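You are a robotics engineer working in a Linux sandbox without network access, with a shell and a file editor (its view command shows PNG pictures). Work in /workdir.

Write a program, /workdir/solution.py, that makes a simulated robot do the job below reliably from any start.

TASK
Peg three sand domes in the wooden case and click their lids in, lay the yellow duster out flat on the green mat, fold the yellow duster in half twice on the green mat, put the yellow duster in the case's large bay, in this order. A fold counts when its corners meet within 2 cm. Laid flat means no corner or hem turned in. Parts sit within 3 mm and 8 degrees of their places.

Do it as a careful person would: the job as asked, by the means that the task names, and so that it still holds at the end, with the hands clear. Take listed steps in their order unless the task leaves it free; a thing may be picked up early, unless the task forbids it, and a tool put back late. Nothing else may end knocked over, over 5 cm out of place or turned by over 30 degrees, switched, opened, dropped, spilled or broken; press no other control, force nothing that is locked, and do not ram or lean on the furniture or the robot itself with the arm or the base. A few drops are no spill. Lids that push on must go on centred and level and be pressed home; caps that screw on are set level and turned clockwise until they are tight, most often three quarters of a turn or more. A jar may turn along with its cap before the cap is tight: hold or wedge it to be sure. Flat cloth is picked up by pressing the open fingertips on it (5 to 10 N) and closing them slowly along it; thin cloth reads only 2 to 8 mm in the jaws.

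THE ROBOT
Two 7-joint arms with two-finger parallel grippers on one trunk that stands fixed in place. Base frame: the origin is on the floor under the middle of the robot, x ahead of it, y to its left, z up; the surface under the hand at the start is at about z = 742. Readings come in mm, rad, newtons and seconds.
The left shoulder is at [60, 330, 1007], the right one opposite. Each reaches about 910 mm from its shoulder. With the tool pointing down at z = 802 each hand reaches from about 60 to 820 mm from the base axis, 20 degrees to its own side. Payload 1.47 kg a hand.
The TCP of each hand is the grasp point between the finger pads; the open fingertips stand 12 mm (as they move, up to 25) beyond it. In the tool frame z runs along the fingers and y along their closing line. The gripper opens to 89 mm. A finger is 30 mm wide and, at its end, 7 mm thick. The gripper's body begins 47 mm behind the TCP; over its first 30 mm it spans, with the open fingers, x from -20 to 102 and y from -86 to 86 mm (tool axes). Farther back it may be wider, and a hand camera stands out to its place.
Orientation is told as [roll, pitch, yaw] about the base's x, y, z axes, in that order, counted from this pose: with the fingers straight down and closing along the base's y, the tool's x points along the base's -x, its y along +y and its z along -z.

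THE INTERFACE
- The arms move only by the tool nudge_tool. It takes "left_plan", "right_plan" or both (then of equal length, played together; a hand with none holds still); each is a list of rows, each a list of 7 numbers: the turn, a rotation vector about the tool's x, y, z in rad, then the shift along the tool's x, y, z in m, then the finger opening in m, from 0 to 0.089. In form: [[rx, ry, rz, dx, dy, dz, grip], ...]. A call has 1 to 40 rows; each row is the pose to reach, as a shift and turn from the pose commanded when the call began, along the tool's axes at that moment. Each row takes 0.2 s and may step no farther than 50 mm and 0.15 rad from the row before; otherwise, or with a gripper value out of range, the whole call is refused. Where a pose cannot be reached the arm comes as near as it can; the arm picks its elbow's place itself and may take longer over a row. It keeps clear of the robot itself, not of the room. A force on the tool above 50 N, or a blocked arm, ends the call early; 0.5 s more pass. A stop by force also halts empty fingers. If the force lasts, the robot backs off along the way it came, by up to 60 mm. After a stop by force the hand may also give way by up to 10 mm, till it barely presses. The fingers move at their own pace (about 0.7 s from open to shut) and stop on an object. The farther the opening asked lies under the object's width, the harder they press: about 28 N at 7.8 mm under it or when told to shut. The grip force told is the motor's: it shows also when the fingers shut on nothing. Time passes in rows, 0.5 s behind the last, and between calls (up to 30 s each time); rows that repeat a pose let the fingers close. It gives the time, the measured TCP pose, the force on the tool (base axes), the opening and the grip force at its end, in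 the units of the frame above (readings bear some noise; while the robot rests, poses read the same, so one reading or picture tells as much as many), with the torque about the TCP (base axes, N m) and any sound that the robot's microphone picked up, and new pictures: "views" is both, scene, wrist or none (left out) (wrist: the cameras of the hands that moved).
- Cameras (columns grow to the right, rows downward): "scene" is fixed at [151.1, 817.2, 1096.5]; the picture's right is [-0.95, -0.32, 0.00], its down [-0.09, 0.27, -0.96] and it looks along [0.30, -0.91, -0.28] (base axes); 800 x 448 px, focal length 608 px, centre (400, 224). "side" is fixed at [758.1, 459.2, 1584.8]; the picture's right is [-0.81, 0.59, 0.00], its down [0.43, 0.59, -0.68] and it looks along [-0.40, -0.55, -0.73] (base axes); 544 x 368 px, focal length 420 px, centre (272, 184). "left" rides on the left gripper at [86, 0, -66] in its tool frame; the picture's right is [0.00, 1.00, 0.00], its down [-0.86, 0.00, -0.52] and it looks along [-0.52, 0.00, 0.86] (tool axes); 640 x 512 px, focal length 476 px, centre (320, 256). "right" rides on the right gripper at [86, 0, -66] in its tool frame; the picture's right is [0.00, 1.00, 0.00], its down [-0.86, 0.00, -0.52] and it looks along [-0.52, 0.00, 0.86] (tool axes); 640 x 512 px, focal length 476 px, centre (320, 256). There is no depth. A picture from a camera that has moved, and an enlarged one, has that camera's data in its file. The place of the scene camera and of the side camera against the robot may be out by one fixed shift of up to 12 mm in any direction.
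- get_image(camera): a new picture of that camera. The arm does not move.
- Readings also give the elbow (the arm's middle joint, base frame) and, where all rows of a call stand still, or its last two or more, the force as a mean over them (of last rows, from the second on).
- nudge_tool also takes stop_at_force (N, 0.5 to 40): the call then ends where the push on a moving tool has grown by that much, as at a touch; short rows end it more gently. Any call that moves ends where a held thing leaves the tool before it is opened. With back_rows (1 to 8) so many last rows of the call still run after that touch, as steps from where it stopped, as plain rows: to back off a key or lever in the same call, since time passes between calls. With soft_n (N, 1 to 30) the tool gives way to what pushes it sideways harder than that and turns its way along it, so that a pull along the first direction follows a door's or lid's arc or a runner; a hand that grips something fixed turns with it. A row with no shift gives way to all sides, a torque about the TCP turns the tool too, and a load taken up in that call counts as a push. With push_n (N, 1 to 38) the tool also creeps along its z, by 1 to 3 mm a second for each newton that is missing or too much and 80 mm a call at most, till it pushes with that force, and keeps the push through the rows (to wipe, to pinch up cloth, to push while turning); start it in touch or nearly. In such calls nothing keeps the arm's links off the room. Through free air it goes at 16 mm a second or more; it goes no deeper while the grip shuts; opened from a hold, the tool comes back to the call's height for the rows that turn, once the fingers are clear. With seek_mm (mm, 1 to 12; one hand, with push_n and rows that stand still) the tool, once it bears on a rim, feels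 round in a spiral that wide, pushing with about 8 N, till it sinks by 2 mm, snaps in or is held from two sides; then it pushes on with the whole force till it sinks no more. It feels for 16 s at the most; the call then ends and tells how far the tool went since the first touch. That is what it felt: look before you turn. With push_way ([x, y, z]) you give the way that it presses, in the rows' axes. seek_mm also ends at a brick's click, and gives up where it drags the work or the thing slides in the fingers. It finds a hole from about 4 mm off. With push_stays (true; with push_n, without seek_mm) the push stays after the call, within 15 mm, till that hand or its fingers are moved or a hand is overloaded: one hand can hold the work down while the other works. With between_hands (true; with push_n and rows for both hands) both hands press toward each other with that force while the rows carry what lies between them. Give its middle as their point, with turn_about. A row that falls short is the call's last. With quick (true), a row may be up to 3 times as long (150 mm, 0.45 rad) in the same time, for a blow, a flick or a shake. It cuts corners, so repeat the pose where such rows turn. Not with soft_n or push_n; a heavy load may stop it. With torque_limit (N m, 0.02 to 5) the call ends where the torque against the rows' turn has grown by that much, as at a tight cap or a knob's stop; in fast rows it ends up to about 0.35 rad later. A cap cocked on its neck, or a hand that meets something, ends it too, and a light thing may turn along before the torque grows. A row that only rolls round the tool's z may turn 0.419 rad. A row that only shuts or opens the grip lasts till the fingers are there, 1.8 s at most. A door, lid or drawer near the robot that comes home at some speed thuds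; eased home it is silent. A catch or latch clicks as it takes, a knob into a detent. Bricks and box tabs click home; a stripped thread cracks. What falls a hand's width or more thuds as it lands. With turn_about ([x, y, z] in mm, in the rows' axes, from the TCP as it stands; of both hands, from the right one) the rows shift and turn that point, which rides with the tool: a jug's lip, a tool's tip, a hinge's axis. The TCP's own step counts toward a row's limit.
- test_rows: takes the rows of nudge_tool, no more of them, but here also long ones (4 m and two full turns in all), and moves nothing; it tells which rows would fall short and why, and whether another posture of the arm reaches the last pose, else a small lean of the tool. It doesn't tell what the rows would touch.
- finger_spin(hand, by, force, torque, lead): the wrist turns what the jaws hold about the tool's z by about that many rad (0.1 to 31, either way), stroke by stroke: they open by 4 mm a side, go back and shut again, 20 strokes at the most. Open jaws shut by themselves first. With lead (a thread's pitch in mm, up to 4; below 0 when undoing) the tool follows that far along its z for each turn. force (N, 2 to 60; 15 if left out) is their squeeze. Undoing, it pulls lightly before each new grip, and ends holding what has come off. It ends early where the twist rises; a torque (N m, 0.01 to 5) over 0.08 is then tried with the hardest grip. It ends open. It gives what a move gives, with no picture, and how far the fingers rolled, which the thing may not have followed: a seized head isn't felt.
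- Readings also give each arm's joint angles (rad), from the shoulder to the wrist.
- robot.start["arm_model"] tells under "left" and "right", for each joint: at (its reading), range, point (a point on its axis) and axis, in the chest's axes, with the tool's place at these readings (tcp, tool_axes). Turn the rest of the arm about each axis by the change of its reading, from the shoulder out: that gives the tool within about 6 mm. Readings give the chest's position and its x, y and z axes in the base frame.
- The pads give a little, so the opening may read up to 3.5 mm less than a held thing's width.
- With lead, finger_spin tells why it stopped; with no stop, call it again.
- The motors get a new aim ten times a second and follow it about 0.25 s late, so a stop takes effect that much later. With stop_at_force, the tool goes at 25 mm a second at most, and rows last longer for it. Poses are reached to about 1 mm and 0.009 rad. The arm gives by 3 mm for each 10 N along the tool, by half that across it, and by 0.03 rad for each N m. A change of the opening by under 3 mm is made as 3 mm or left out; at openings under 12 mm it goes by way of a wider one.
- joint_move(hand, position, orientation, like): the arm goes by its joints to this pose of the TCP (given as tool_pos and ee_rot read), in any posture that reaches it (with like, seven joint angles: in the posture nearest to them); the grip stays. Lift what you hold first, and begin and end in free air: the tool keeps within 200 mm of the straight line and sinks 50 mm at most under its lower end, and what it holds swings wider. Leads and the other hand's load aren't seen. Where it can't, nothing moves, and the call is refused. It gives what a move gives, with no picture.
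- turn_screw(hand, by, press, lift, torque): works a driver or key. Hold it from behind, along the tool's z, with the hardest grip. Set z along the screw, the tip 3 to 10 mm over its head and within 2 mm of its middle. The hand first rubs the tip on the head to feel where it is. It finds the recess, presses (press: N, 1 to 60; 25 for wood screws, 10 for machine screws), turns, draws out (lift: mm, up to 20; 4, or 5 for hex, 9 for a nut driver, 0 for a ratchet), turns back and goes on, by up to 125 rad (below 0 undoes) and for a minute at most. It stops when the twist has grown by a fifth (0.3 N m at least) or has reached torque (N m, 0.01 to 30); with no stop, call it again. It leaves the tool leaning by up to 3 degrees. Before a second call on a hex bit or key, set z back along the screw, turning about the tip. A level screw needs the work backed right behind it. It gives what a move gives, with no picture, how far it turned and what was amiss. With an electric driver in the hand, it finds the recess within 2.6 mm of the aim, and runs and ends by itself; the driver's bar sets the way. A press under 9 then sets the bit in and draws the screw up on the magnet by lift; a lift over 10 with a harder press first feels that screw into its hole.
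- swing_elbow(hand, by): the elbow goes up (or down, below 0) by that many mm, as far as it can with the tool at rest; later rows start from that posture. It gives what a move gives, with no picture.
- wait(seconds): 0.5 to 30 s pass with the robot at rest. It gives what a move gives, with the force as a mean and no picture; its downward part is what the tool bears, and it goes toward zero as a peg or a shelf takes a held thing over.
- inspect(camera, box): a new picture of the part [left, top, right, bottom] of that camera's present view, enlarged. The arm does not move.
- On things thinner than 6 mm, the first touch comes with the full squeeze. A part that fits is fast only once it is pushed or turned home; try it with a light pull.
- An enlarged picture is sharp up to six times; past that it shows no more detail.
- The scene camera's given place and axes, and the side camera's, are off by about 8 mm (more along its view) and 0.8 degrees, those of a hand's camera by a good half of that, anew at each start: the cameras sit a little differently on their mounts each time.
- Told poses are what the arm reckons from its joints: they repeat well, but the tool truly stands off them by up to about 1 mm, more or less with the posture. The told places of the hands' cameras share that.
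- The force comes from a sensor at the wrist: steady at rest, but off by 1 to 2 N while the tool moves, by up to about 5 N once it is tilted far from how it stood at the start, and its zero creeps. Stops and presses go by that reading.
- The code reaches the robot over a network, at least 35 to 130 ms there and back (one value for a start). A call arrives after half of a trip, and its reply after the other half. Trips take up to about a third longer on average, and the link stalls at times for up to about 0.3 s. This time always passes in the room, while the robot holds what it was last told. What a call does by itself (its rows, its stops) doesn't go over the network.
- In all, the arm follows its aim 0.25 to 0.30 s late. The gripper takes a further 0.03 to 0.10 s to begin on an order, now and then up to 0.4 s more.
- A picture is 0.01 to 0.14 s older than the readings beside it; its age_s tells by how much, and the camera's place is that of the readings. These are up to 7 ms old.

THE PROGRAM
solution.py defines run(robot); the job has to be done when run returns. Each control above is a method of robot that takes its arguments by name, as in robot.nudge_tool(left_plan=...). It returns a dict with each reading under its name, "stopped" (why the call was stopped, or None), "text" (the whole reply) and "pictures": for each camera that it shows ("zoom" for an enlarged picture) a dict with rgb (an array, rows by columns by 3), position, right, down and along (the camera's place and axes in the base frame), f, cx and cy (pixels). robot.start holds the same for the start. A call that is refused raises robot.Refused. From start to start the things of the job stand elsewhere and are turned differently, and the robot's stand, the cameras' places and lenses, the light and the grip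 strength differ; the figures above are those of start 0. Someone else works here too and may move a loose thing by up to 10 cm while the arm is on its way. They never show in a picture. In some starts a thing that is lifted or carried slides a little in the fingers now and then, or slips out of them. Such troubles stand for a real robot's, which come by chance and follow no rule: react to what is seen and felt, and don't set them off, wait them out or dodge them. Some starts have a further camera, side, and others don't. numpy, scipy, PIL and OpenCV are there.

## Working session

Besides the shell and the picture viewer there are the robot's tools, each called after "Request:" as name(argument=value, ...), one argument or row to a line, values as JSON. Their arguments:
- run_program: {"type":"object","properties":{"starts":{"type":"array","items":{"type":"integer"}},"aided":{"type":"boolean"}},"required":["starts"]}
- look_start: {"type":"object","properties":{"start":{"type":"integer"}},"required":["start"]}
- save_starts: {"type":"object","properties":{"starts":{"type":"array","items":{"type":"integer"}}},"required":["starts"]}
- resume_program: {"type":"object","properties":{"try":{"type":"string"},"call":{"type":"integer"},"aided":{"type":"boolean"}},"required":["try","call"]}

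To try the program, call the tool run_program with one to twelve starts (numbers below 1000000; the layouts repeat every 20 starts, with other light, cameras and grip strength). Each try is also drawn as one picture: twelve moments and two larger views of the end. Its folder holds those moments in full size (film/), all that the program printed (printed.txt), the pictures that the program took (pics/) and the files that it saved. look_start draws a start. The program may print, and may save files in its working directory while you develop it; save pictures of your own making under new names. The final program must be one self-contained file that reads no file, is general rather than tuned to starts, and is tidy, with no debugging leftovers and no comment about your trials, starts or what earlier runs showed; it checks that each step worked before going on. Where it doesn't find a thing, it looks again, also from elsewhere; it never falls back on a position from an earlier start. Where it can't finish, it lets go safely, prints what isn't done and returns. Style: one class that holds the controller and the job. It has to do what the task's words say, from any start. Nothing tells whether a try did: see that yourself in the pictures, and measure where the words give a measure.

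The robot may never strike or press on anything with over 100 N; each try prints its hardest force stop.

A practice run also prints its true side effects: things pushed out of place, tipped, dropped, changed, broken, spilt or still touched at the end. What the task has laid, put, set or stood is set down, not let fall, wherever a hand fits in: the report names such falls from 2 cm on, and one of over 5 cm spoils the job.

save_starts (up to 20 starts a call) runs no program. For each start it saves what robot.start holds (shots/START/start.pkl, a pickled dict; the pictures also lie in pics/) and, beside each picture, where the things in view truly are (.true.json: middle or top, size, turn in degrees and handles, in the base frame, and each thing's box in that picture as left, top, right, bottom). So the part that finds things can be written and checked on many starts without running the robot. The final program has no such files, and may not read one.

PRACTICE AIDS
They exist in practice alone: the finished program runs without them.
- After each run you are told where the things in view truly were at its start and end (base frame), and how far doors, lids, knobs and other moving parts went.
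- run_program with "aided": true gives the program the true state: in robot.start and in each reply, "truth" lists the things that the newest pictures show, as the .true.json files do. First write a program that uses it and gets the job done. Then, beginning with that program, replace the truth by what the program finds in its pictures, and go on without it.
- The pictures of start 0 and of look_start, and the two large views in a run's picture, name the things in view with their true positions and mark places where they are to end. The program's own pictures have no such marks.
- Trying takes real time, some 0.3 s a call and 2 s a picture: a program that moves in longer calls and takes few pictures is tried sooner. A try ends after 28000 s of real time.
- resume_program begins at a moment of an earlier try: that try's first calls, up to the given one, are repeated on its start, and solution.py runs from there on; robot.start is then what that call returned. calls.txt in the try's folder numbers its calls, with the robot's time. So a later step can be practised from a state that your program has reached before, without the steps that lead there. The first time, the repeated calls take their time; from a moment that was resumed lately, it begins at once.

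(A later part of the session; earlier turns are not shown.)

```bash
cd /workdir; cat src/e_fold.py
```

```text
    # ------------------------------------------------------------------ the duster: folding and stowing

    @staticmethod
    def corner_of(outline, guess, onward, outward, within=(55, 55)):
        """The corner of an outline near guess that points these two ways; None if it has none there."""
        points = (outline - guess) @ np.stack([onward, outward], 1)
        points = points[(abs(points) < within).all(1)]
        if len(points) < 15:
            return None
        back = points[points.sum(1).argmax()] - points
        edges = [points[(back[:, 1 - k] > 10) & (back[:, 1 - k] < 38) & (back[:, k] < 9), k] for k in (0, 1)]
        return guess + np.percentile(edges[0], 80) * onward + np.percentile(edges[1], 80) * outward if min(map(len, edges)) > 3 else None

    def outline_seen(self, hand):
        """Where a hand's camera sees the duster border on the mat, taking it to lie flat."""
        pic = self.picture(hand)
        mask = self.duster_mask(pic)
        if mask is None:
            return np.zeros((0, 2))
        red, _, _ = self.tints(pic)
        beside_mat = cv2.dilate(((red < 0.15) & (mask == 0)).astype(np.uint8), np.ones((9, 9), np.uint8))
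        pixels = np.concatenate(cv2.findContours(mask, cv2.RETR_EXTERNAL, cv2.CHAIN_APPROX_NONE)[0])[:, 0]
        pixels = pixels[(pixels > 1).all(1) & (pixels < np.array(mask.shape[::-1]) - 2).all(1) & (beside_mat[pixels[:, 1], pixels[:, 0]] > 0)]
        return on_plane(pic, pixels, TABLE + 2)[:, :2]

    def hem_of(self, square, way, leftward=(-1, 1)):
        """The side of the duster that faces this way, with each hand's corner of it."""
        k = int(np.argmax((square.corners + np.roll(square.corners, -1, 0)) @ way))
        ends = np.roll(square.corners, -k, 0)[:2]
        inward = perp(unit(ends[1] - ends[0]))
        hem = SimpleNamespace(inward=inward, across=perp(inward) * np.sign(perp(inward) @ leftward),
                              length=square.sides[1 - k % 2::2].mean(), corners={})
        for h, end in zip(HANDS, sorted(ends, key=lambda end: -end @ hem.across)):
            corner = self.corner_of(square.line, end, -inward, SIGN[h] * hem.across)
            hem.corners[h] = end if corner is None else corner
        hem.breadth = norm(hem.corners['left'] - hem.corners['right'])
        return hem

    def pose_at(self, hand, point, attitude, opening=0):
        """The pose, or array of poses, with the holding end of the fingertips at point, and no part of them lower."""
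        axes, end = axes_of(attitude), self.end[hand]
        rise = PAD / 2 * (abs(axes[..., 2, :1]) + end * axes[..., 2, :1]) + (opening / 2 + 7) * abs(axes[..., 2, 1:2])
        return SimpleNamespace(place=point - axes @ [end * PAD / 2, 0, tip_length(opening)] + UP * rise, attitude=attitude)

    def facing(self, hand, place, way, bias=0.0):
        """The yaw that turns the fingertips' holding ends this way, or the nearest that the wrist allows."""
        easy = self.easy_yaw(hand, place)
        return easy + np.clip(bias + wrap(bearing(-self.end[hand] * way) - easy - bias), -2.75, 2.75)

    def astride(self, hand, corner, into, depth, bias):
        """The pose with a fingertip on either side of a corner, as nearly upright as the arm allows."""
        yaw, opening = self.facing(hand, corner, into, bias), min(2 * depth + 26, 88)
        attitudes = np.c_[np.full(17, yaw), np.outer(np.linspace(0.08, 0.76, 17), self.end[hand] * heading(yaw))]
        places = self.pose_at(hand, at(corner + into * depth, TABLE), attitudes, opening).place
        lack = self.misfit(hand, places, attitudes)
        k = np.argmin(lack + np.arange(17))
        self.log('astride', hand, np.round(attitudes[k], 2), round(lack[k]))  #dbg
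        if lack[k] > 12:
            raise Trouble('a corner is out of reach')
        return SimpleNamespace(place=places[k], attitude=attitudes[k], opening=opening)

    def leanings(self, hand, points, yaw, lean, level=False):
        """The attitudes nearest to a lean in which a hand passes through points, their costs, and the arm at
        each point. Level, both fingertips stay at one height."""
        leans = np.outer(np.arange(-16, 17) * 0.05, heading(yaw)) if level else LEANS[::2]
        attitudes = np.c_[np.full(len(leans), yaw), leans]
        poses = self.pose_at(hand, np.tile(points, (len(attitudes), 1)), np.repeat(attitudes, len(points), 0))
        lack = self.misfit(hand, poses.place, poses.attitude).reshape(len(attitudes), -1).max(1)
        cost = ((leans - lean) ** 2).sum(1) + lack / 15 + 3 * (lack > 15)
        best = np.argsort(cost)[:150]
        return attitudes[best], cost[best], [self.arm(hand, poses.place[best * len(points) + k], attitudes[best]).balls for k in range(len(points))]

    def stance(self, points, yaws, lean=0.0, level=False):
        """The poses in which both hands pass through their points, leaning apart as nearly so much as they can,
        clear of each other and the room."""
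        across = unit((points['left'][-1] - points['right'][-1])[:2])
        (left, left_cost, left_arms), (right, right_cost, right_arms) = (
            self.leanings(h, points[h], yaws[h], -SIGN[h] * across * lean, level) for h in HANDS)
        gap = np.min(list(map(self.gaps_between, left_arms, right_arms)), 0)
        cost = left_cost[:, None] + right_cost + np.maximum(18 - gap, 0) / 20 + 3 * (gap < 0)
        i, k = np.unravel_index(cost.argmin(), cost.shape)
        self.log('stance cost %.2f gap %.0f' % (cost[i, k], gap[i, k]), np.round([left[i], right[k]], 2).tolist())  #dbg
        if cost[i, k] > 3:
            raise Trouble('the duster is out of reach')
        return {h: [self.pose_at(h, point, attitude) for point in points[h]] for h, attitude in zip(HANDS, (left[i], right[k]))}

    @staticmethod
    def abreast(corners, inward, insets, stations):
        """Both hands' points, each inset from its corner, at stations given as (how far inward, how high)."""
        across = unit(corners['left'] - corners['right'])
        return {h: np.array([at(corners[h] - SIGN[h] * across * inset + inward * u, z) for u, z in stations])
                for h, inset in zip(HANDS, insets)}

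    def carry_cloth(self, ways, **options):
        self.play({h: [(pose.place, pose.attitude, None) for pose in way] for h, way in ways.items()}, **options)
        if not all(self.holds(h) for h in ways):
            raise Trouble('the duster slipped')

    def first_fold(self, square):
        """Hangs the duster by its left hem, lays its lower half out to the right and brings that hem back over it,
        aiming at the corners that the hands see there."""
        hem, held, self.end = self.hem_of(square, np.array([0, 1.0])), 16, dict.fromkeys(HANDS, 0)
        spots = {h: self.spot(hem.corners[h] + hem.inward * held - SIGN[h] * hem.across * 30, bearing(hem.inward),
                              -SIGN[h] * hem.across, neat=True) for h in HANDS}
        inward, across = np.array([0, -1.0]), np.array([-1.0, 0])
        origin = np.array([self.near_x + 35, self.left_y - 45])
        start = {'left': origin, 'right': origin - across * hem.breadth}
        half, hang = hem.length / 2, TABLE + hem.length - 60
        route = [[(-10, hang - 120), (-75, hang + 12)], [(-75, hang + 2), (20, hang - 16), (80, hang - 32)],
                 [(145, hang - 75), (half + 30, TABLE + half - 50), (half - 30, TABLE + 0.58 * half)], [(held + 60, TABLE + 48)]]

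        def stance(corners, inward, stations, level=False, extra=0.0):
            insets = [spots[h].opening + 10 + extra for h in HANDS]
            return self.stance(self.abreast(corners, inward, insets, stations),
                               {h: self.yaw_along(h, corners[h], inward, 2 * np.pi) for h in HANDS}, level=level)

        taking = stance(hem.corners, hem.inward, [(held, TABLE)], True, -20)
        legs = [stance(start, inward, stations) for stations in route]
        self.pinch(spots, {h: [self.pose_at(h, at(spots[h].xy, TABLE), taking[h][0].attitude, spots[h].opening)]
                           + [leg[h][-1] for leg in legs] for h in HANDS}, tries=2)
        for _ in range(2):
            for stations, hold in zip(route, (3, 0, 0, 1)):
                self.carry_cloth(stance(start, inward, stations), step=30, hold=hold)
            goal = {h: self.corner_of(self.outline_seen(h), start[h] + inward * 30, -inward, SIGN[h] * across, (95, 60)) for h in HANDS}
            self.log('corners', np.round(origin), round(hem.breadth), goal)  #dbg
            self.true_corners('look')  #dbg
            if all(corner is not None for corner in goal.values()):
                line = goal['left'] - goal['right']
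                if abs(norm(line) - hem.breadth) < 15 and abs(line @ inward) < 45 and (goal['left'] - origin) @ inward < 85:
                    break
            self.log('RELAY')  #dbg
        else:
            raise Trouble('the lower corners do not lie out')
        goal = {h: corner - LEAD * across for h, corner in goal.items()}
        self.carry_cloth(stance(goal, perp(unit(line)), [(held + 4, TABLE + 28), (held, TABLE + 23)], True, (norm(line) - hem.breadth) / 2),
                         step=14, hold=1)
        self.say('end', HANDS)  #dbg
        self.true_corners('end')  #dbg
        self.release(spots)
        self.true_corners('released'); self.gaps('released')  #dbg

    def finish_fold(self, size, allowed):
        """Looks at a fold and irons out its rucks; gives its outline if the corners meet."""
        for attempt in range(3):
            square = self.folded(self.find_duster(), size, 2.5 * allowed)
            if attempt == 2 or not self.smooth(square):
                break
        if square.off > allowed:
            raise Trouble("the duster's corners do not meet")
        return square

    def take_corners(self, hem, legs, depths, turn=0.0):
        """Squeezes all layers of a hem's corners up between the fingers, one hand after the other, standing so that
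        they can follow these legs and turn outward by so much."""
        into = {h: unit(hem.inward - SIGN[h] * hem.across) for h in HANDS}
        self.park('right')
        for h, least in zip(HANDS, depths):
            corner = hem.corners[h]
            for depth in least + np.array([0, 4, 8]):
                way = [self.astride(h, corner, into[h], depth, -SIGN[h] * turn / 2)]
                if h == 'left':
                    other = self.astride('right', hem.corners['right'], into['right'], depths[1], turn / 2)
                    way.append(self.making_way(h, corner + into[h] * (depth + 14) - hem.across * 10, way[0].attitude[0], other))
                self.hover({h: way[0].opening}, {h: way + [leg[h][-1] for leg in legs]}, 35)
                seen = self.corner_of(self.outline_seen(h), corner, -hem.inward, SIGN[h] * hem.across, (40, 40))
                self.log('corner', h, depth, np.round(corner), None if seen is None else np.round(seen))  #dbg
                if seen is not None:
                    for pose in way:
                        pose.place = pose.place + at(seen - corner, 0)
                    corner = seen
                self.gather({h: way[0]}, {h: way[0].opening}, {h: at(into[h], 0) / 4}, 8)
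                self.true_corners('pinched'); self.zoom(h, self.fingertip(h), 50)  #dbg
                if self.read(h, 'width') > 1.6:
                    break
                self.log('MISS astride', h, self.read(h, 'width'))  #dbg
            else:
                raise Trouble('a corner was missed')
            if way[1:]:
                self.carry_cloth({h: way[1:]})

    def making_way(self, hand, xy, yaw, pose):
        """How a hand that holds the duster just over xy leans away, to leave the other hand room at pose."""
        point, other = at(xy, TABLE + 20), OTHER[hand]
        attitudes, costs, (arms,) = self.leanings(hand, point[None], yaw, unit(pose.place[:2] - xy) * 0.3)
        gaps = self.gaps_between(arms, self.arm(other, pose.place[None], pose.attitude[None]).balls)[:, 0]
        k = np.argmin(costs + np.maximum(24 - gaps, 0) / 30)
        self.log('way', np.round(attitudes[k], 2), round(gaps[k]))  #dbg
        return self.pose_at(hand, point, attitudes[k])

    def set_free(self, hands, hem, stroke):
        """Opens hands, draws them outward over their corners by stroke, and lifts them."""
        self.say('end', hands)  #dbg
        self.true_corners('end')  #dbg
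        self.play({h: [(self.place[h] + UP * 13 * abs(axes_of(self.attitude[h])[2, 1]), None, 26)] for h in hands}, hold=3)
        ways = {h: [self.place[h] + at((SIGN[h] * hem.across - hem.inward / 4) * stroke, z) for z in (0, 45)] for h in hands}
        for k, step in enumerate((12, 25)):
            self.play({h: [(*self.free_pose(h, ways[h][k], self.attitude[h]), None)] for h in hands}, step=step)
        self.true_corners('freed'); self.gaps('freed'); self.zoom(hands[0], at(hem.corners['left'], TABLE), 60)  #dbg

    def second_fold(self, square):
        """Lifts the near end over onto the far one, aiming at the corners that the left hand sees there. The hands
        lean apart and turn outward by half a turn, so that the corners point onward again. The left hand lets go
        a little beyond its corner, and the right one draws the upper half back into line."""
        hem, far = (self.hem_of(square, np.array([way, 0.0])) for way in (-1, 1))
        held, slack, self.end = 27, 0.0, {'left': -1, 'right': 1}
        half, arm = hem.length / 2, hem.length / 2 - held
        route = [(-half - 0.8 * arm, 0.45 * arm, 36, 0.2, 0.45), (-half - 0.35 * arm, 0.8 * arm, 40, 0.45, 0.7),
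                 (-half + 0.15 * arm, 0.85 * arm, 45, 0.7, 0.9), (-58, 0.5 * arm, 48, 1, 0.9), (-held, 18, 44, 1, 0.9)]

        def stance(u, height, inset, turned, lean):
            points = self.abreast(far.corners, hem.inward, inset + slack + np.array([-12, 12]) * turned, [(u, TABLE + height)])
            yaws = {h: self.facing(h, points[h][0], heading(bearing(hem.inward) + SIGN[h] * np.pi * (turned - 0.25)),
                                   SIGN[h] * np.pi * (turned - 0.5)) for h in HANDS}
            return self.stance(points, yaws, lean)

        self.take_corners(hem, [stance(*station) for station in route], (23, 18), np.pi)
        for station in route:
            if station is route[-1]:
                self.find_again(far, self.outline_seen('left'))
            self.carry_cloth(stance(*station), step=25, hold=1)
            pull = (self.read('right', 'wrist_force') - self.read('left', 'wrist_force'))[:2] @ hem.across / 2
            self.log('pull', round(pull, 1), round(slack, 1), [float(self.read(h, 'width')) for h in HANDS])  #dbg
            slack += 0.6 * max(pull - 2.5, 0)
        self.set_free(['left'], far, 45)
        point = at(far.corners['right'] + far.inward * (held - 4) + far.across * (42 + slack), TABLE + 28)
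        self.carry_cloth({'right': [self.pose_at('right', point, self.attitude['right'])]}, step=12, hold=1)
        self.set_free(['right'], far, 35)

    def find_again(self, hem, outline):
        """Moves a hem's corners to where an outline shows them; one that it does not show moves with the other."""
        seen = {h: self.corner_of(outline, hem.corners[h], -hem.inward, SIGN[h] * hem.across, (45, 35)) for h in HANDS}
        shifts = {h: seen[h] - hem.corners[h] for h in HANDS if seen[h] is not None}
        self.log('far', {h: np.round(c).tolist() for h, c in hem.corners.items()}, {h: np.round(s).tolist() for h, s in shifts.items()})  #dbg
        for h in HANDS:
            hem.corners[h] = hem.corners[h] + shifts.get(h, sum(shifts.values()))

    def slide(self, square):
        """Slides the folded duster to the side of the large bay."""
        inward, goal = self.hem_of(square, np.array([-1.0, 0])).inward, placed([BAY_OFFSET, -CASE_HALF[1] - 138], self.case)
        far = self.shoulder['left'][0] + np.sqrt(max(675 ** 2 - (self.shoulder['left'][1] - goal[1] - SIDE / 4) ** 2, 0))
        goal[0] = max(min(goal[0], far - SIDE / 4), self.near_x + 65)
        yaw, self.end = self.yaw_along('right', goal, inward, np.pi / 2), {'right': 0}
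        start, end = (self.pose_at('right', point, self.leanings('right', point[None], yaw + turn, 0.0, True)[0][0], 80)
                      for point, turn in ((at(square.centre, TABLE), 0), (at(goal, TABLE), wrap(self.case[2] - bearing(inward)))))
        self.press_on('right', [start, end], 80)
        self.play({'right': [(self.place['right'] + end.place - start.place, end.attitude, None)]}, step=11, hold=1, push_n=4)
        self.say('slid', ['right'])  #dbg
        self.lift(['right'], 50)

    def iron_corners(self, square, sides):
        """Irons the twice folded duster's far side: along it to the right, and out to its left corner."""
        hem = self.hem_of(square, np.array([1.0, 0]))
        if 'right' in sides:
            self.iron(hem.corners['right'] + hem.inward * 22, -hem.across, 0.05, 76)
        if 'left' in sides:
            self.iron(hem.corners['left'], hem.across - hem.inward, 0.05, 62)

    def stow(self, square):
        """Takes the folded duster by both ends of its open side and draws it over the rim into the large bay."""
        ahead = heading(self.case[2])
        hem, held, self.end = self.hem_of(square, perp(ahead), ahead), 30, dict.fromkeys(HANDS, -1)
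        bay = SimpleNamespace(inward=-perp(ahead), across=ahead, corners={
            h: placed([BAY_OFFSET + SIGN[h] * hem.breadth / 2, hem.length / 2 + 2], self.case) for h in HANDS})

        def stance(side, stations):
            points = self.abreast(side.corners, side.inward, (43, 43), stations)
            return self.stance(points, {h: self.facing(h, points[h][-1], side.inward - SIGN[h] * side.across) for h in HANDS}, 0.2)

        height = TABLE + 65
        legs = [stance(hem, [(held - 6, TABLE + 45)]), stance(bay, [(hem.length + 45, height)]), stance(bay, [(held + 55, height)]),
                stance(bay, [(held + 12, CASE_FLOOR + 36), (held, CASE_FLOOR + 18)])]
        self.take_corners(hem, legs, (27, 27))
        for leg in legs:
            self.carry_cloth(leg, step=14)
            self.say('leg', HANDS); self.true_corners('leg')  #dbg
        self.set_free(HANDS, bay, 8)

    def folded(self, shape, size, allowed):
        """The folded duster's outline, with the mm by which it is off a rectangle of this size (along x, along y).
        Layers that do not meet would make it larger, lopsided or ragged."""
        square = shape and self.square_of(shape)
        if square is None:
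            raise Trouble('the duster is not folded square')
        over = np.roll(square.sides, -square.corners.sum(1).argmax()) - np.tile(size, 2) - [LEAD, 0, 0, 0]
        square.off = max(square.wavy, square.blunt.max(), square.skew / 2, abs(over[:2] - over[2:]).max(), abs(over - 3).max() - 1)
        self.log('FOLDED', self.tag, 'off %.1f' % square.off, np.round(size), 'over', np.round(over).tolist(), 'wavy', round(square.wavy), 'blunt', np.round(square.blunt).tolist(), 'skew', round(square.skew), 'rucks', len(square.rucks)); self.gaps(self.tag)  #dbg
        if self.truth and self.tag in ('fold1', 'fold2', 'bay', 'bay0'): [self.zoom(HANDS[self.tag[:3] != 'bay'], at(c, TABLE), 45) for c in square.corners if norm(np.array(self.thing('yellow duster')['own_corners'])[:, :2] - c).min() < 40]  #dbg
        if square.off > allowed:
            raise Trouble("the duster's corners do not meet")
        return square

    def duster_in_bay(self, size, allowed):
        square = self.folded(self.look_in_case(), size, allowed)
        self.log('in bay', np.round(abs(local(square.line, self.case) - [BAY_OFFSET, 0]).max(0)))  #dbg
        if abs(local(square.line, self.case) - [BAY_OFFSET, 0]).max() > BAY_HALF + 5:
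            raise Trouble('the duster hangs over the rim of the bay')
        return square

    def put_duster_away(self):
        """Lays the duster flat, folds it twice and stows it; where a step goes wrong, it begins anew."""
        likely = []
        while True:
            square = self.flatten(likely)
            likely = [(unit([way, 1]), 0.7) for way in (-0.8, 0.8)]
            size = DUSTER[::1 if self.hem_of(square, np.array([0, 1.0])).breadth < SIDE else -1]
            try:
                self.log('FLAT'); self.tag = 'fold1'  #dbg
                self.first_fold(square)
                square = self.finish_fold(size / [1, 2], self.mode['allow'][0])
                self.tag = 'raw'  #dbg
                self.second_fold(square)
                likely = []
                self.look_over()
                self.slide(self.folded(self.find_duster(), size / 2, 40))
                self.tag = 'slid'  #dbg
                self.iron_corners(self.folded(self.find_duster(), size / 2, 40), HANDS)
                self.tag = 'fold2'  #dbg
                square = self.folded(self.find_duster(), size / 2, self.mode['allow'][1])
                self.tag = 'bay0'  #dbg
                self.stow(square)
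                self.iron_corners(self.duster_in_bay(size / 2, 40), ['left'])
                self.tag = 'bay'  #dbg
                self.duster_in_bay(size / 2, self.mode['allow'][2])
                return
            except Trouble as trouble:
                self.log('TROUBLE!', trouble)  #dbg
                self.let_go()
```

```bash
cd /workdir; cat src/d_1parts.py src/a_solid.py; cat src/z_debug.py src/x_full.py src/x_run.py
```

```text
    # ------------------------------------------------------------------ domes and lids: taking them up

    def clearance(self, points):
        """How far points lie from the mat, the board, and the case with its pegs and pegged domes."""
        z, (x, y) = points[..., 2], np.moveaxis(local(points, self.case), -1, 0)
        bays = np.minimum(*(outside(abs(x - middle) - half, abs(y) - BAY_HALF, CASE_FLOOR - z)
                            for middle, half in ((BAY_OFFSET, BAY_HALF), (PEG_OFFSET, PEG_BAY_HALF))))
        gaps = [z - TABLE, np.maximum(outside(abs(x) - CASE_HALF[0], abs(y) - CASE_HALF[1], z - CASE_TOP), -bays)]
        for row, pegged in zip(PEG_ROW, self.pegged):
            radius, top = (21, DOME.seat + DOME.foot) if pegged else (PEG.radius, PEG_TOP)
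            gaps.append(outside(np.hypot(x - PEG_OFFSET, y - row) - radius, z - top))
        if self.board is not None:
            gaps.append(outside(*np.moveaxis(abs(local(points, self.board)) - BOARD_HALF, -1, 0), z - BOARD_TOP))
        return np.min(gaps, 0)

    def crowding(self, points, but):
        """How far points lie from the loose things, all but the one at this place."""
        gaps = [np.full(points.shape[:-1], 99.0)]
        for solid in (DOME, LID):
            gaps += [norm(points - p) - 1.3 * solid.radius for p in self.loose[solid.kind] if norm(p - but) > solid.radius + 8]
        return np.min(gaps, 0)

    def look_at(self, aim, tilt):
        """Takes the left camera to where it sees a thing from above, or that much aslant, with nothing in the way."""
        easy, options = self.easy_yaw('left', aim), []
        for yaw in easy + np.arange(-6, 7) * 0.42:
            place, attitude = self.view_pose('left', aim, 170 if tilt else 220, yaw, tilt)
            eye = unit(place + axes_of(attitude) @ CAMERA - aim)
            sight = aim + np.linspace(12, 60, 13)[:, None] * eye
            room = min(self.clearance(sight).min(), self.crowding(sight, aim).min(), LID.radius + 3)
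            options.append((0.5 * abs(yaw - easy) + 0.5 * abs(yaw - self.attitude['left'][0]) + 12 * abs(np.arccos(eye[2]) - tilt)
                            - room + self.misfit('left', place[None], attitude[None])[0], place, attitude))
        self.travel({'left': (*min(options, key=lambda option: option[0])[1:], 89)}, 830)

    def examine(self, solid, guess):
        """The pose of a dome or lid near guess, from a look from above and one aslant; None if there is none."""
        reach = 0.5 * solid.radius + 8
        self.look_at(guess, 0)
        wide = self.picture('left')
        self.case = self.refine_box(wide, CASE_HALF, CASE_TOP, self.case)
        if self.board is not None:
            self.board = self.refine_box(wide, BOARD_HALF, BOARD_TOP, self.board)
        pics = [self.zoom('left', guess, 1.2 * solid.radius + reach)]
        part = self.fit(solid, pics, guess, reach)
        self.tell('top', part)  #dbg
        if part.match < 0.3:
            return None
        guess = on_plane(pics[0], project(pics[0], part.centre), guess[2])
        self.look_at(guess, CAMERA_TILT)
        pics.append(self.zoom('left', guess, 1.2 * solid.radius + 9))
        part = self.fit(solid, pics, guess, 7)
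        self.tell('both', part)  #dbg
        gap = self.clearance(part.centre - UP * solid.foot)
        if part.tilt < 0.06 and abs(gap) < 2:
            part.centre = part.centre - UP * gap
        return part if part.match > 0.42 else None

    def plan_grasp(self, part):
        """How the fingers can close on a part: along its axis if it stands, else from straight above, and then best
        across its axis, with the part at the pads' corner over which the hand will tip to stand it up.
        The hand leans only as far as the arm needs it to."""
        solid, stands = part.solid, part.tilt < 0.5
        easy = self.easy_yaw('left', part.centre)
        shape = np.r_[finger_points(solid.opening), finger_points(solid.width)]
        yaws, offsets, depths = np.array(list(itertools.product(
            easy + wrap(self.case[2] - easy, np.pi / 32) + np.arange(-27, 28) * np.pi / 32,
            np.linspace(-1, 1, 9) * (9.0 if solid is LID else 4), solid.depths if stands else (5.6, 4.9, 4.2, 3.5)))).T
        cost = 0.15 * abs(yaws - easy) + 0.9 * (depths.max() - depths)
        if stands:
            cost += 0.1 * abs(offsets)
        else:
            askew = abs(wrap(yaws + np.pi - bearing(part.axis)))
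            cost += np.minimum(3 * askew + 0.6 * (offsets - offsets.min()), 4 + 0.1 * abs(offsets))
        for pitch, inward in ((0, 0), (0.1, 0), (-0.1, 0), (0, 0.06), (0.2, 0), (-0.2, 0), (0, 0.12), (0.3, 0), (-0.3, 0), (0.45, 0)):
            attitudes = np.c_[yaws, pitch * heading(yaws).T + inward * heading(easy) - unit(part.axis[:2]) * part.tilt * stands]
            axes = axes_of(attitudes)
            places = part.centre - offsets[:, None] * axes[..., 0] + (depths - tip_length(solid.width))[:, None] * axes[..., 2]
            reached = np.flatnonzero(self.misfit('left', places, attitudes, 145) == 0)
            points = places[reached, None] + shape @ axes[reached].transpose(0, 2, 1)
            gaps = self.clearance(points).min(1)
            if (gaps > 0.5).any():
                crowded = np.maximum(8 - self.crowding(points, part.centre).min(1), 0)
                k = reached[np.argmin(cost[reached] + 0.6 * np.maximum(3.5 - gaps, 0) + 0.3 * crowded + 100 * (gaps <= 0.5))]
                ways = [axes[k] @ [aside, 0, -2 * solid.foot - 18] for aside in (0, 3, -3, 6, -6)]
                rooms = [min(self.clearance(places[k] + np.linspace(0.15, 1, 9)[:, None, None] * way + shape @ axes[k].T).min(), 4)
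                         for way in ways]
                self.log('grasp yaw %.2f pitch %.2f %.2f off %.1f depth %.1f gap %.1f cost %.1f' % (yaws[k], pitch, inward, offsets[k], depths[k], gaps[reached == k][0], cost[k]), np.round(rooms, 1))  #dbg
                return SimpleNamespace(place=places[k], attitude=attitudes[k], way=ways[np.argmax(rooms)], room=max(rooms))
        return None

    def make_room(self, part):
        """Pushes the board a little away from a part that lies close beside it; tells whether it did."""
        if self.board is None or self.board_pushes > 2:
            return False
        beside = local(part.centre, self.board)
        if not 0 < outside(*(abs(beside) - BOARD_HALF)) < 32:
            return False
        across = np.argmax(abs(beside) - BOARD_HALF)
        out, along = np.eye(2)[across] * np.sign(beside[across]), np.eye(2)[1 - across]
        easy = self.easy_yaw('left', part.centre)
        attitude = np.array([easy + wrap(self.board[2] + bearing(along) - easy, np.pi), 0, 0])
        for share in sorted(np.linspace(-0.8, 0.8, 17), key=abs):
            start, end = (at(placed(BOARD_HALF * (out + share * along) + out * off, self.board), TABLE + 2.5) + FINGERTIP
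                          for off in (10, -4))
            points = start + finger_points(0) @ axes_of(attitude).T
            if (min(self.clearance(points).min(), self.crowding(points, part.centre).min(), norm(points - part.centre).min() - 11) > 1.5
                    and self.misfit('left', start[None], attitude[None], 145)[0] < 10):
                self.board_pushes += 1
                self.travel({'left': (start + UP * 35, attitude, 0)}, 830)
                if not self.feel(start, 5):
                    self.feel(end, 12)
                    self.shift(['left'], 3 * unit(start - end))
                self.shift(['left'], UP * 60)
                return True
        return False

    def feel(self, place, force, step=5):
        """Moves the left hand slowly to a place; tells whether it met something on the way."""
        self.play({'left': [(place, None, None)]}, step=step, stop_at_force=force)
        return bool(self.reply['stopped'])

    def take(self, part, grasp):
        solid, axes = part.solid, axes_of(grasp.attitude)
        self.travel({'left': (grasp.place + grasp.way + UP * 8, grasp.attitude, solid.opening)}, 830)
        self.play({'left': [(grasp.place + grasp.way, None, None)]}, hold=1)
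        if self.feel(grasp.place, 6) and norm(self.place['left'] - grasp.place) > 1.7:
            raise Trouble(f'the fingers met something beside a {solid.kind}')
        self.play({'left': [(None, None, solid.width + 3), (None, None, solid.width - 1), (None, None, solid.width - 8)]}, hold=2)
        self.say('gripped %s' % np.round(self.read('left', 'tool_pos') - grasp.place, 1), ['left'])  #dbg
        if self.read('left', 'width') < solid.width - 5 or self.read('left', 'finger_force') < 4:
            raise Trouble(f'the fingers missed a {solid.kind}')
        offset = (part.centre - self.read('left', 'tool_pos')) @ axes * [1, 0, 1]
        self.held = SimpleNamespace(solid=solid, offset=offset, axis=part.axis @ axes)
        self.play({'left': [(self.place['left'] + unit(grasp.way) * 14, None, None)]}, step=7)
        self.play({'left': [(at(self.place['left'], 835 + solid.foot), None, None)]}, step=25)

    def holding_pose(self, centre, yaw):
        """The tool's pose that has the held part upright at centre."""
        axes = axes_of([yaw, 0, 0])
        axis = axes @ self.held.axis
        axes = Rotation.from_rotvec(unit(np.cross(axis, UP)) * np.arccos(np.clip(axis[2], -1, 1))).as_matrix() @ axes
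        return centre - axes @ self.held.offset, attitude_of(axes, yaw)

    def set_down(self):
        """Sets the held part on bare mat, as nearly upright as the hand can tip it."""
        held, here = self.held, self.place['left']
        free = self.free[self.free[:, 0] > self.mat[0] + 100] if len(self.free) > 9 else np.array([at(here, TABLE)])
        spot = free[np.argmin(norm(free - here) + 9 * np.maximum(abs(norm((free - self.shoulder['left'])[:, :2]) - 440) - 130, 0))]
        easy = self.easy_yaw('left', spot)
        yaws, tips = np.array(list(itertools.product(easy + np.arange(-13, 14) * 0.2, np.arange(-3, 23) * 0.05))).T
        attitudes = np.c_[yaws, -tips[:, None] * heading(yaws).T]
        axes = axes_of(attitudes)
        rise = (axes @ held.axis)[:, 2]
        radii, heights = np.concatenate(held.solid.parts).T
        under = (np.outer(np.sqrt(1 - np.minimum(rise ** 2, 1)), radii) - np.outer(rise, heights)).max(1)
        fingers = -((finger_points(held.solid.width) - held.offset) @ axes.transpose(0, 2, 1))[..., 2].min(1)
        places = spot + UP * np.maximum(under, fingers)[:, None] - axes @ held.offset
        k = np.argmin(np.arccos(np.clip(rise, -1, 1)) + 0.2 * np.maximum(fingers - under, 0) + 0.03 * abs(yaws - easy)
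                      + self.misfit('left', places, attitudes))
        self.log('set down at', np.round(spot), 'yaw %.2f tip %.2f tilt %.2f drop %.1f' % (yaws[k], tips[k], np.arccos(min(rise[k], 1)), fingers[k] - under[k]))  #dbg
        middle, level = places[k] + axes[k] @ held.offset + UP * 14, attitudes[k] * [1, 0, 0]
        self.carry(middle + UP * 10 - axes_of(level) @ held.offset, level)
        self.play({'left': [(middle - axes_of(o) @ held.offset, o, None) for o in np.linspace(level, attitudes[k], 4)[1:]]}, hold=1)
        self.feel(places[k], 3)
        self.drop_hold()

    def carry(self, place, attitude):
        """Takes the held part to a pose, gently and over all that stands on the table."""
        start = self.place['left']
        height = max(start[2], place[2], 835 + self.held.solid.foot)
        self.play({'left': [(at(start, height), None, None), (at(place, height), attitude, None), (place, None, None)]}, step=35, hold=1)

    def drop_hold(self, spare=8.0):
        """Opens the fingers a little round the held part and draws them off it."""
        solid, self.held = self.held.solid, None
        self.play({'left': [(None, None, solid.width + w) for w in (-2, 2, spare)]}, hold=2)
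        self.shift(['left'], UP * (2 * solid.foot + 8), step=10)
        self.shift(['left'], UP * 35)

    # ------------------------------------------------------------------ domes and lids: putting them in

    def aim_at(self, target, place, gap):
        """Holds the part upright at a gap over a target, and looks at both until they are in line.
        Gives the place of the target's top, and the tool's pose that has the part's foot on it."""
        held, easy = self.held, self.easy_yaw('left', place)
        yaw = easy + wrap(self.case[2] - easy, np.pi)
        for look in range(4):
            top = place + UP * target.parts[-1][-1, 1]
            pose = self.holding_pose(top + UP * (gap + held.solid.foot), yaw)
            if norm(pose[1][1:]) > held.solid.slant:
                raise Trouble(f'the {held.solid.kind} sits askew in the fingers')
            if not look:
                self.carry(*pose)
            elif norm(pose[0] - self.place['left']) < 2.5 and norm(pose[1] - self.attitude['left']) < 0.06:
                return top, pose[0] - UP * gap, pose[1]
            else:
                self.play({'left': [(*pose, None)]}, hold=1)
            here, axes = self.read('left', 'tool_pos'), self.tool_axes('left')
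            centre, axis = here + axes @ held.offset, axes @ held.axis
            pics = [self.zoom('left', centre, 1.2 * held.solid.radius + 5)]
            part = self.refine(held.solid, pics, centre, axis, 0.7, 0.1)
            slid = self.fit(held.solid, pics, centre, 6, 0.7, axis)
            self.tell('held %s' % np.round((part.centre - here) @ axes - held.offset, 1), part); self.tell('slid', slid)  #dbg
            part = slid if slid.score > 1.15 * part.score + 3 else part
            seen = self.fit_upright(target, [self.zoom('left', place, 1.2 * target.radius + 9)], place, 7)
            self.tell('target %s' % np.round(seen.centre - place, 1), seen)  #dbg
            if part.match < 0.25 or seen.match < 0.28:
                raise Trouble(f'the {held.solid.kind} or its place is not where it should be')
            held.offset, held.axis, place = (part.centre - here) @ axes, part.axis @ axes, at(seen.centre, place[2])
        raise Trouble(f'the {held.solid.kind} does not come in line')

    def insert(self, target, place, gap, depth, enough):
        """Lowers the held part onto or into a target, by that depth if it will go, and at least far enough.
        Where it bears on the rim, it is lifted and aimed again, a hair aside from the third time on."""
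        for attempt in range(5):
            top, touch, attitude = self.aim_at(target, place, gap)
            touch = touch + at(0.5 * (attempt > 1) * heading(2.1 * attempt), 0)
            for height in (12, 8, 5, 3):
                self.play({'left': [(touch + UP * height, attitude, None)]}, step=18, hold=1)
                self.log('  line', np.round(self.read('left', 'tool_pos') - touch, 2))  #dbg
            self.feel(touch - UP * depth, 4, step=1.5)
            self.say('in %s' % np.round(self.read('left', 'tool_pos') - touch, 1), ['left'])  #dbg
            if touch[2] - self.read('left', 'tool_pos')[2] > enough:
                return
            self.shift(['left'], UP * 15, step=8)
            place = at(top, place[2])
        raise Trouble(f'a {self.held.solid.kind} does not go in')

    def peg_dome(self, k):
        self.insert(PEG, self.peg(k), 55, PEG_TOP - CASE_FLOOR, 3.5)
        self.shift(['left'], 0, push_n=4, hold=4)
        self.drop_hold(7)
        seat, pics = at(self.peg(k), DOME.seat), []
        for tilt in (CAMERA_TILT, 0):
            self.look_at(seat + UP * DOME.foot, tilt)
            pics.append(self.zoom('left', seat, 38))
        dome = self.fit(DOME, pics, seat, 6, 0.5)
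        self.tell('seat %s' % np.round(dome.centre - seat, 1), dome)  #dbg
        if dome.match > 0.3 and dome.tilt < 0.08 and norm(dome.centre[:2] - seat[:2]) < 8 and abs(dome.centre[2] - seat[2]) < 4:
            self.pegged[k] = True

    def lid_in_collar(self, k):
        """The place of the lid in this peg's dome, once home; None if the collar shows empty."""
        seat = at(self.peg(k), DOME.seat)
        self.look_at(seat + UP * DOME.foot, 0)
        pic = self.zoom('left', seat, 34)
        collar = at(self.fit_upright(DOME, [pic], seat, 7).centre, LID.seat)
        rings = collar + np.c_[heading(np.arange(24) * np.pi / 12).T, np.zeros(24)] * np.array([3.5, 7.2, 11.5])[:, None, None]
        inside, rim, around = cv2.remap(pic['rgb'][..., 1], project(pic, rings).astype(np.float32), None, cv2.INTER_LINEAR)
        self.log('collar', np.round(collar, 1), np.percentile(inside, 30), np.median(rim), around.max())  #dbg
        return collar if np.percentile(inside, 30) > 0.65 * np.median(rim) > around.max() else None

    def click_lid(self, k):
        """Sets the held lid in the collar and presses it with the shut fingertips, harder each time, until it snaps.
        The arm gives outward under a push, so the hand draws inward by as much."""
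        snaps = self.snaps
        self.insert(DOME, at(self.peg(k), DOME.seat), 26, 2.6, 1.3)
        self.drop_hold()
        for force in (10, 16, 25, 0):
            lid = self.lid_in_collar(k)
            if lid is None or self.lidded[k] or not force:
                break
            handle, easy = lid + UP * LID_HANDLE + FINGERTIP, self.easy_yaw('left', lid)
            self.travel({'left': (handle + UP * 25, np.array([easy, 0, 0]), 0)})
            self.shift(['left'], -UP * 19, step=10, hold=1)
            self.feel(handle - UP * 2, 2, step=2)
            self.say('on handle %.1f' % (self.read('left', 'tool_pos')[2] - handle[2]), ['left'])  #dbg
            self.shift(['left'], at(0.12 * force * heading(easy), 0), push_n=force, step=0.4, hold=4)
            self.say('pressed %.1f' % (self.read('left', 'tool_pos')[2] - handle[2]), ['left'])  #dbg
            height = self.read('left', 'tool_pos')[2] - handle[2]
            self.lidded[k] = bool(abs(height) < 2.5 and (self.snaps > snaps or force > 20))
            self.shift(['left'], UP * 30, step=15)
        if lid is None:
            self.lidded[k] = None

    def next_part(self, solid):
        """Examines the likely places, those that misled before last, until a dome or lid shows."""
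        for guess in sorted(self.loose[solid.kind], key=lambda p: sum(norm(p - q) < 8 for q in self.mistaken))[:5]:
            part = self.examine(solid, guess)
            if part:
                part.guess = guess
                return part
            self.mistaken.append(guess)
        return None

    def fit_parts(self, solid, done, put_in):
        """Brings a dome or a lid to each peg where it is not yet done."""
        unseen = 0
        for _ in range(14):
            if None not in done or unseen > 4:
                break
            try:
                self.look_over(unseen)
                part = self.next_part(solid)
                if part is None:
                    unseen += 1
                    continue
                grasp = self.plan_grasp(part)
                if (grasp is None or grasp.room < 2.5) and self.make_room(part):
                    continue
                if grasp is None:
                    self.mistaken.append(part.guess)
                    unseen += 1
                    continue
                self.take(part, grasp)
                if part.tilt < 0.5:
                    put_in(done.index(None))
                else:
                    self.set_down()
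            except Trouble as trouble:
                self.log('TROUBLE', trouble)  #dbg
                self.recover()
        if not all(done):
            raise Trouble(f'{sum(map(bool, done))} of 3 {solid.kind}s are in place')

    def recover(self):
        """Frees the left hand: it backs off, and sets down what it still holds."""
        for _ in range(3):
            try:
                if self.held and self.read('left', 'width') < self.held.solid.width - 5:
                    self.held = None
                if not self.held:
                    self.shift(['left'], 0, grip=min(self.read('left', 'width') + 6, 89), hold=1)
                self.lift(['left'], max(850 - self.place['left'][2], 5))
                if self.held:
                    self.set_down()
                return
            except Trouble as trouble:
                self.log('TROUBLE again', trouble)  #dbg
                self.free = self.free[norm(self.free - self.fingertip('left') * [1, 1, 0] - UP * TABLE) > 60]
        raise Trouble('the left hand cannot be freed')
def sphere_points(count):
    k = np.arange(count) + 0.5
    z = 1 - 2 * k / count
    return np.c_[np.sqrt(1 - z * z)[:, None] * heading(2.39996 * k).T, z]


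def turned(kind, parts, rings, step, **handling):
    """A turned thing: convex parts as (radius, height) from its middle, its creases, and the spacing of the points
    that stand for its edges. For handling: its width in the jaws, their opening round it, how far below its middle
    the fingertips may go (best first), how far the hand may lean to put it in, and the height of its middle once
    it is in its place."""
    return SimpleNamespace(kind=kind, parts=[np.array(p, float) for p in parts], rings=rings, step=step, outlines={},
                           radius=max(r for p in parts for r, _ in p), foot=-parts[0][0][1], **handling)


LID = turned('lid', [[(5.6, -6.75), (5.6, -0.25)], [(7.3, -0.25), (7.3, 0.3)], [(6.1, 0.3), (6.1, 1.6), (5.7, 2.4), (4.2, 3.1)]],
             [(5.6, -6.75), (7.3, -0.25), (7.3, 0.3), (6.1, 0.3)], 0.8,
             width=14.4, opening=22, depths=(3.7,), slant=0.23, seat=CASE_FLOOR + 36.3)
DOME = turned('dome', [[(22.6, -18), (22.4, -17), (20.5, -13.5)],
                       [(20.5, -13.5), (20.5, -3), (20.3, 1), (19.6, 5), (18.3, 9), (15.8, 13), (12.2, 16), (9, 18)]],
              [(8.3, 18), (6.35, 18)], 1.8, width=40.8, opening=52, depths=(9, 7, 5), slant=0.55, seat=CASE_FLOOR + 18)
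PEG = turned('peg', [[(12.2, -7), (12.2, -0.6), (11.6, 0)]], [(11.6, 0)], 1.5)
AXES = sphere_points(360)
LID_HANDLE = 6.4


    def log(self, *a, **k):
        print('%6.1f' % self.reply["t"], *a, flush=True, **k)
    def notes(self):
        return [l[:100] for l in self.reply['text'].split('\n') if not l.startswith(('hardest', 'left_', 'right_', 'chest', 't:', 'truth', 'stops so', 'hardest', 'left joints', 'right joints', 'stopped in'))]
    def say(self, tag, hands):
        self.log(tag, ' | '.join('%s %s o%s F%s w%s ff%s' % (h[0], self.read(h, 'tool_pos').tolist(), np.round(self.attitude[h], 2).tolist(), self.read(h, 'wrist_force').tolist(), self.read(h, 'width'), self.read(h, 'finger_force')) for h in hands), *self.notes())
    def watch(self):
        r = self.reply
        if r['t'] > self.mode.get('limit', 1e9): raise KeyError('time limit')
        with open('track.txt', 'a') as f:
            f.write(json.dumps({k: (np.asarray(v).tolist() if k != 'text' else [l for l in v.split('\n') if not l.startswith(('left_', 'right_', 'chest', 't:', 'truth'))]) for k, v in r.items() if k not in ('pictures', 'truth')}) + '\n')
        if r['stopped'] and 'as much as was asked' not in r['stopped']: self.log('STOPPED', r['stopped'], self.notes())
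    def keep(self, pic, hand):
        import sys
        f, zoom = sys._getframe(2), ''
        if f.f_code.co_name == 'zoom': f, zoom = f.f_back, 'z'
        while f.f_code.co_name in ('<listcomp>', '<dictcomp>', 'outline_seen'): f = f.f_back
        who = f.f_code.co_name
        if who == 'true_corners' or (self.tag == '' and not self.mode.get('all')): return
        self.shots += 1
        name = 'p%03d_%s%s_%s' % (self.shots, zoom, self.tag + ('' if who in ('find_duster', 'folded', 'look_in_case') else '-' + who), hand)
        Image.fromarray(np.asarray(pic['rgb'])).save(name + '.png')
        d = {k: np.asarray(v).tolist() for k, v in pic.items() if k not in ('rgb', 'soft')}; d['truth'] = self.truth; d['t'] = self.reply['t']
        if name.endswith('_right'): self.log('PIC', name)
        json.dump(d, open(name + '.json', 'w'))
    def thing(self, name):
        found = [t for t in self.truth or [] if t['name'] == name]
        return found[0] if found else None
    def cloth_truth(self):
        d = self.thing('yellow duster')
        if d:
            c = np.array(d['own_corners'])
            self.log('  TRUE corners', np.round(c).astype(int).tolist(), 'open', d['lies_open'], 'top', d['top_z'], 'dist', [int(norm(c[i] - c[j])) for i, j in ((0, 1), (1, 2), (2, 3), (3, 0), (0, 2), (1, 3))])


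    def tell(self, tag, part):
        near = [t for t in self.truth or [] if t['name'].endswith(part.solid.kind)]
        t = min(near, key=lambda t: norm(t['centre'] - part.centre)) if near else None
        self.log(tag, part.solid.kind, np.round(part.centre, 1), 'tilt %.1f az %.2f match %.2f score %.0f' % (np.degrees(part.tilt), bearing(part.axis), part.match, part.score), 'true %s %s' % (t['centre'], t['tilt']) if t and tag[:3] in ('top', 'bot') else '')

    def show(self, name):
        shape = self.find_duster(name); q = self.square_of(shape)
        self.log('SHAPE', name, 'area', round(shape.area), q and ('sides', np.round(q.sides).tolist(), 'wavy', round(q.wavy), 'blunt', np.round(q.blunt).tolist(), 'skew', round(q.skew)))
        return q

    def setup(self, name):
        s = self.STATES[name]
        self.mounts = dict(zip(HANDS, np.array(s['cal']).reshape(2, 6)))
        self.mat, self.near_x, self.case = np.array(s['mat']), s['near'], np.array(s['case'])
        self.wall, self.left_y = self.mat[1] - 30, self.case[1] - 170

    def peek(self, aim, half, name, camera='scene'):
        if not hasattr(self, 'fixed'):
            self.fixed = {k: np.array(v) for k, v in self.robot.get_image(camera=camera)['pictures'][camera].items() if k in ('position', 'right', 'down', 'along', 'f', 'cx', 'cy')}
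        c = project(self.fixed, aim); size = np.array([1.5, 1]) * half * self.fixed['f'] / norm(aim - self.fixed['position'])
        c = np.clip(c, size, np.array([800, 448]) - size)
        told = self.robot.inspect(camera=camera, box=[int(v) for v in (*(c - size), *(c + size))])['pictures']['zoom']
        self.shots += 1
        Image.fromarray(np.asarray(told['rgb'])).save('p%02d_%s.png' % (self.shots, name))

    def true_corners(self, tag):
        if not self.truth: return
        self.picture('right')
        if not self.thing('yellow duster'): return
        c = np.array(self.thing('yellow duster')['own_corners'])
        self.log('  TRUE', tag, np.round(c - UP * TABLE).astype(int).tolist())
        return c

    def gaps(self, tag):
        d = self.thing('yellow duster')
        if d:
            c = np.array(d['own_corners']); dist = norm(c[:, None] - c)
            self.log('GAPS', tag, np.round(c - [*c[:, :2].mean(0), TABLE]).astype(int).tolist(), 'near', np.round(np.sort(dist, 1)[:, 1]).tolist(), 'max %.0f' % dist.max())


    MODE = dict(smooth=0.025, allow=(9.5, 20, 20), limit=1350)

    def test(self):
        self.mode['smooth'] = (0.025, 0.012)[int(abs(self.read('left', 'tool_pos')[0]) * 10) % 2]
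        self.log('MODE', self.mode)
        self.work()
        self.log('FINISHED'); self.gaps('final')
        while self.truth and all(self.lidded) and self.reply['t'] < self.mode['limit'] - 330:
            self.put_duster_away()
            self.log('FINISHED'); self.gaps('final')
            self.travel({h: self.rest_pose(h) for h in HANDS}, 860)


def run(robot):
    import traceback, io, contextlib
    if 'arm_model' not in robot.start:
        print('no model', list(robot.start)); robot.start['arm_model'] = Job.MODEL
    job = Job(robot)
    with open('log.txt', 'w') as f, contextlib.redirect_stdout(f):
        try:
            job.test()
        except Exception:
            print(traceback.format_exc())
    print('real %.0f' % (time.time() - job.t0))
```

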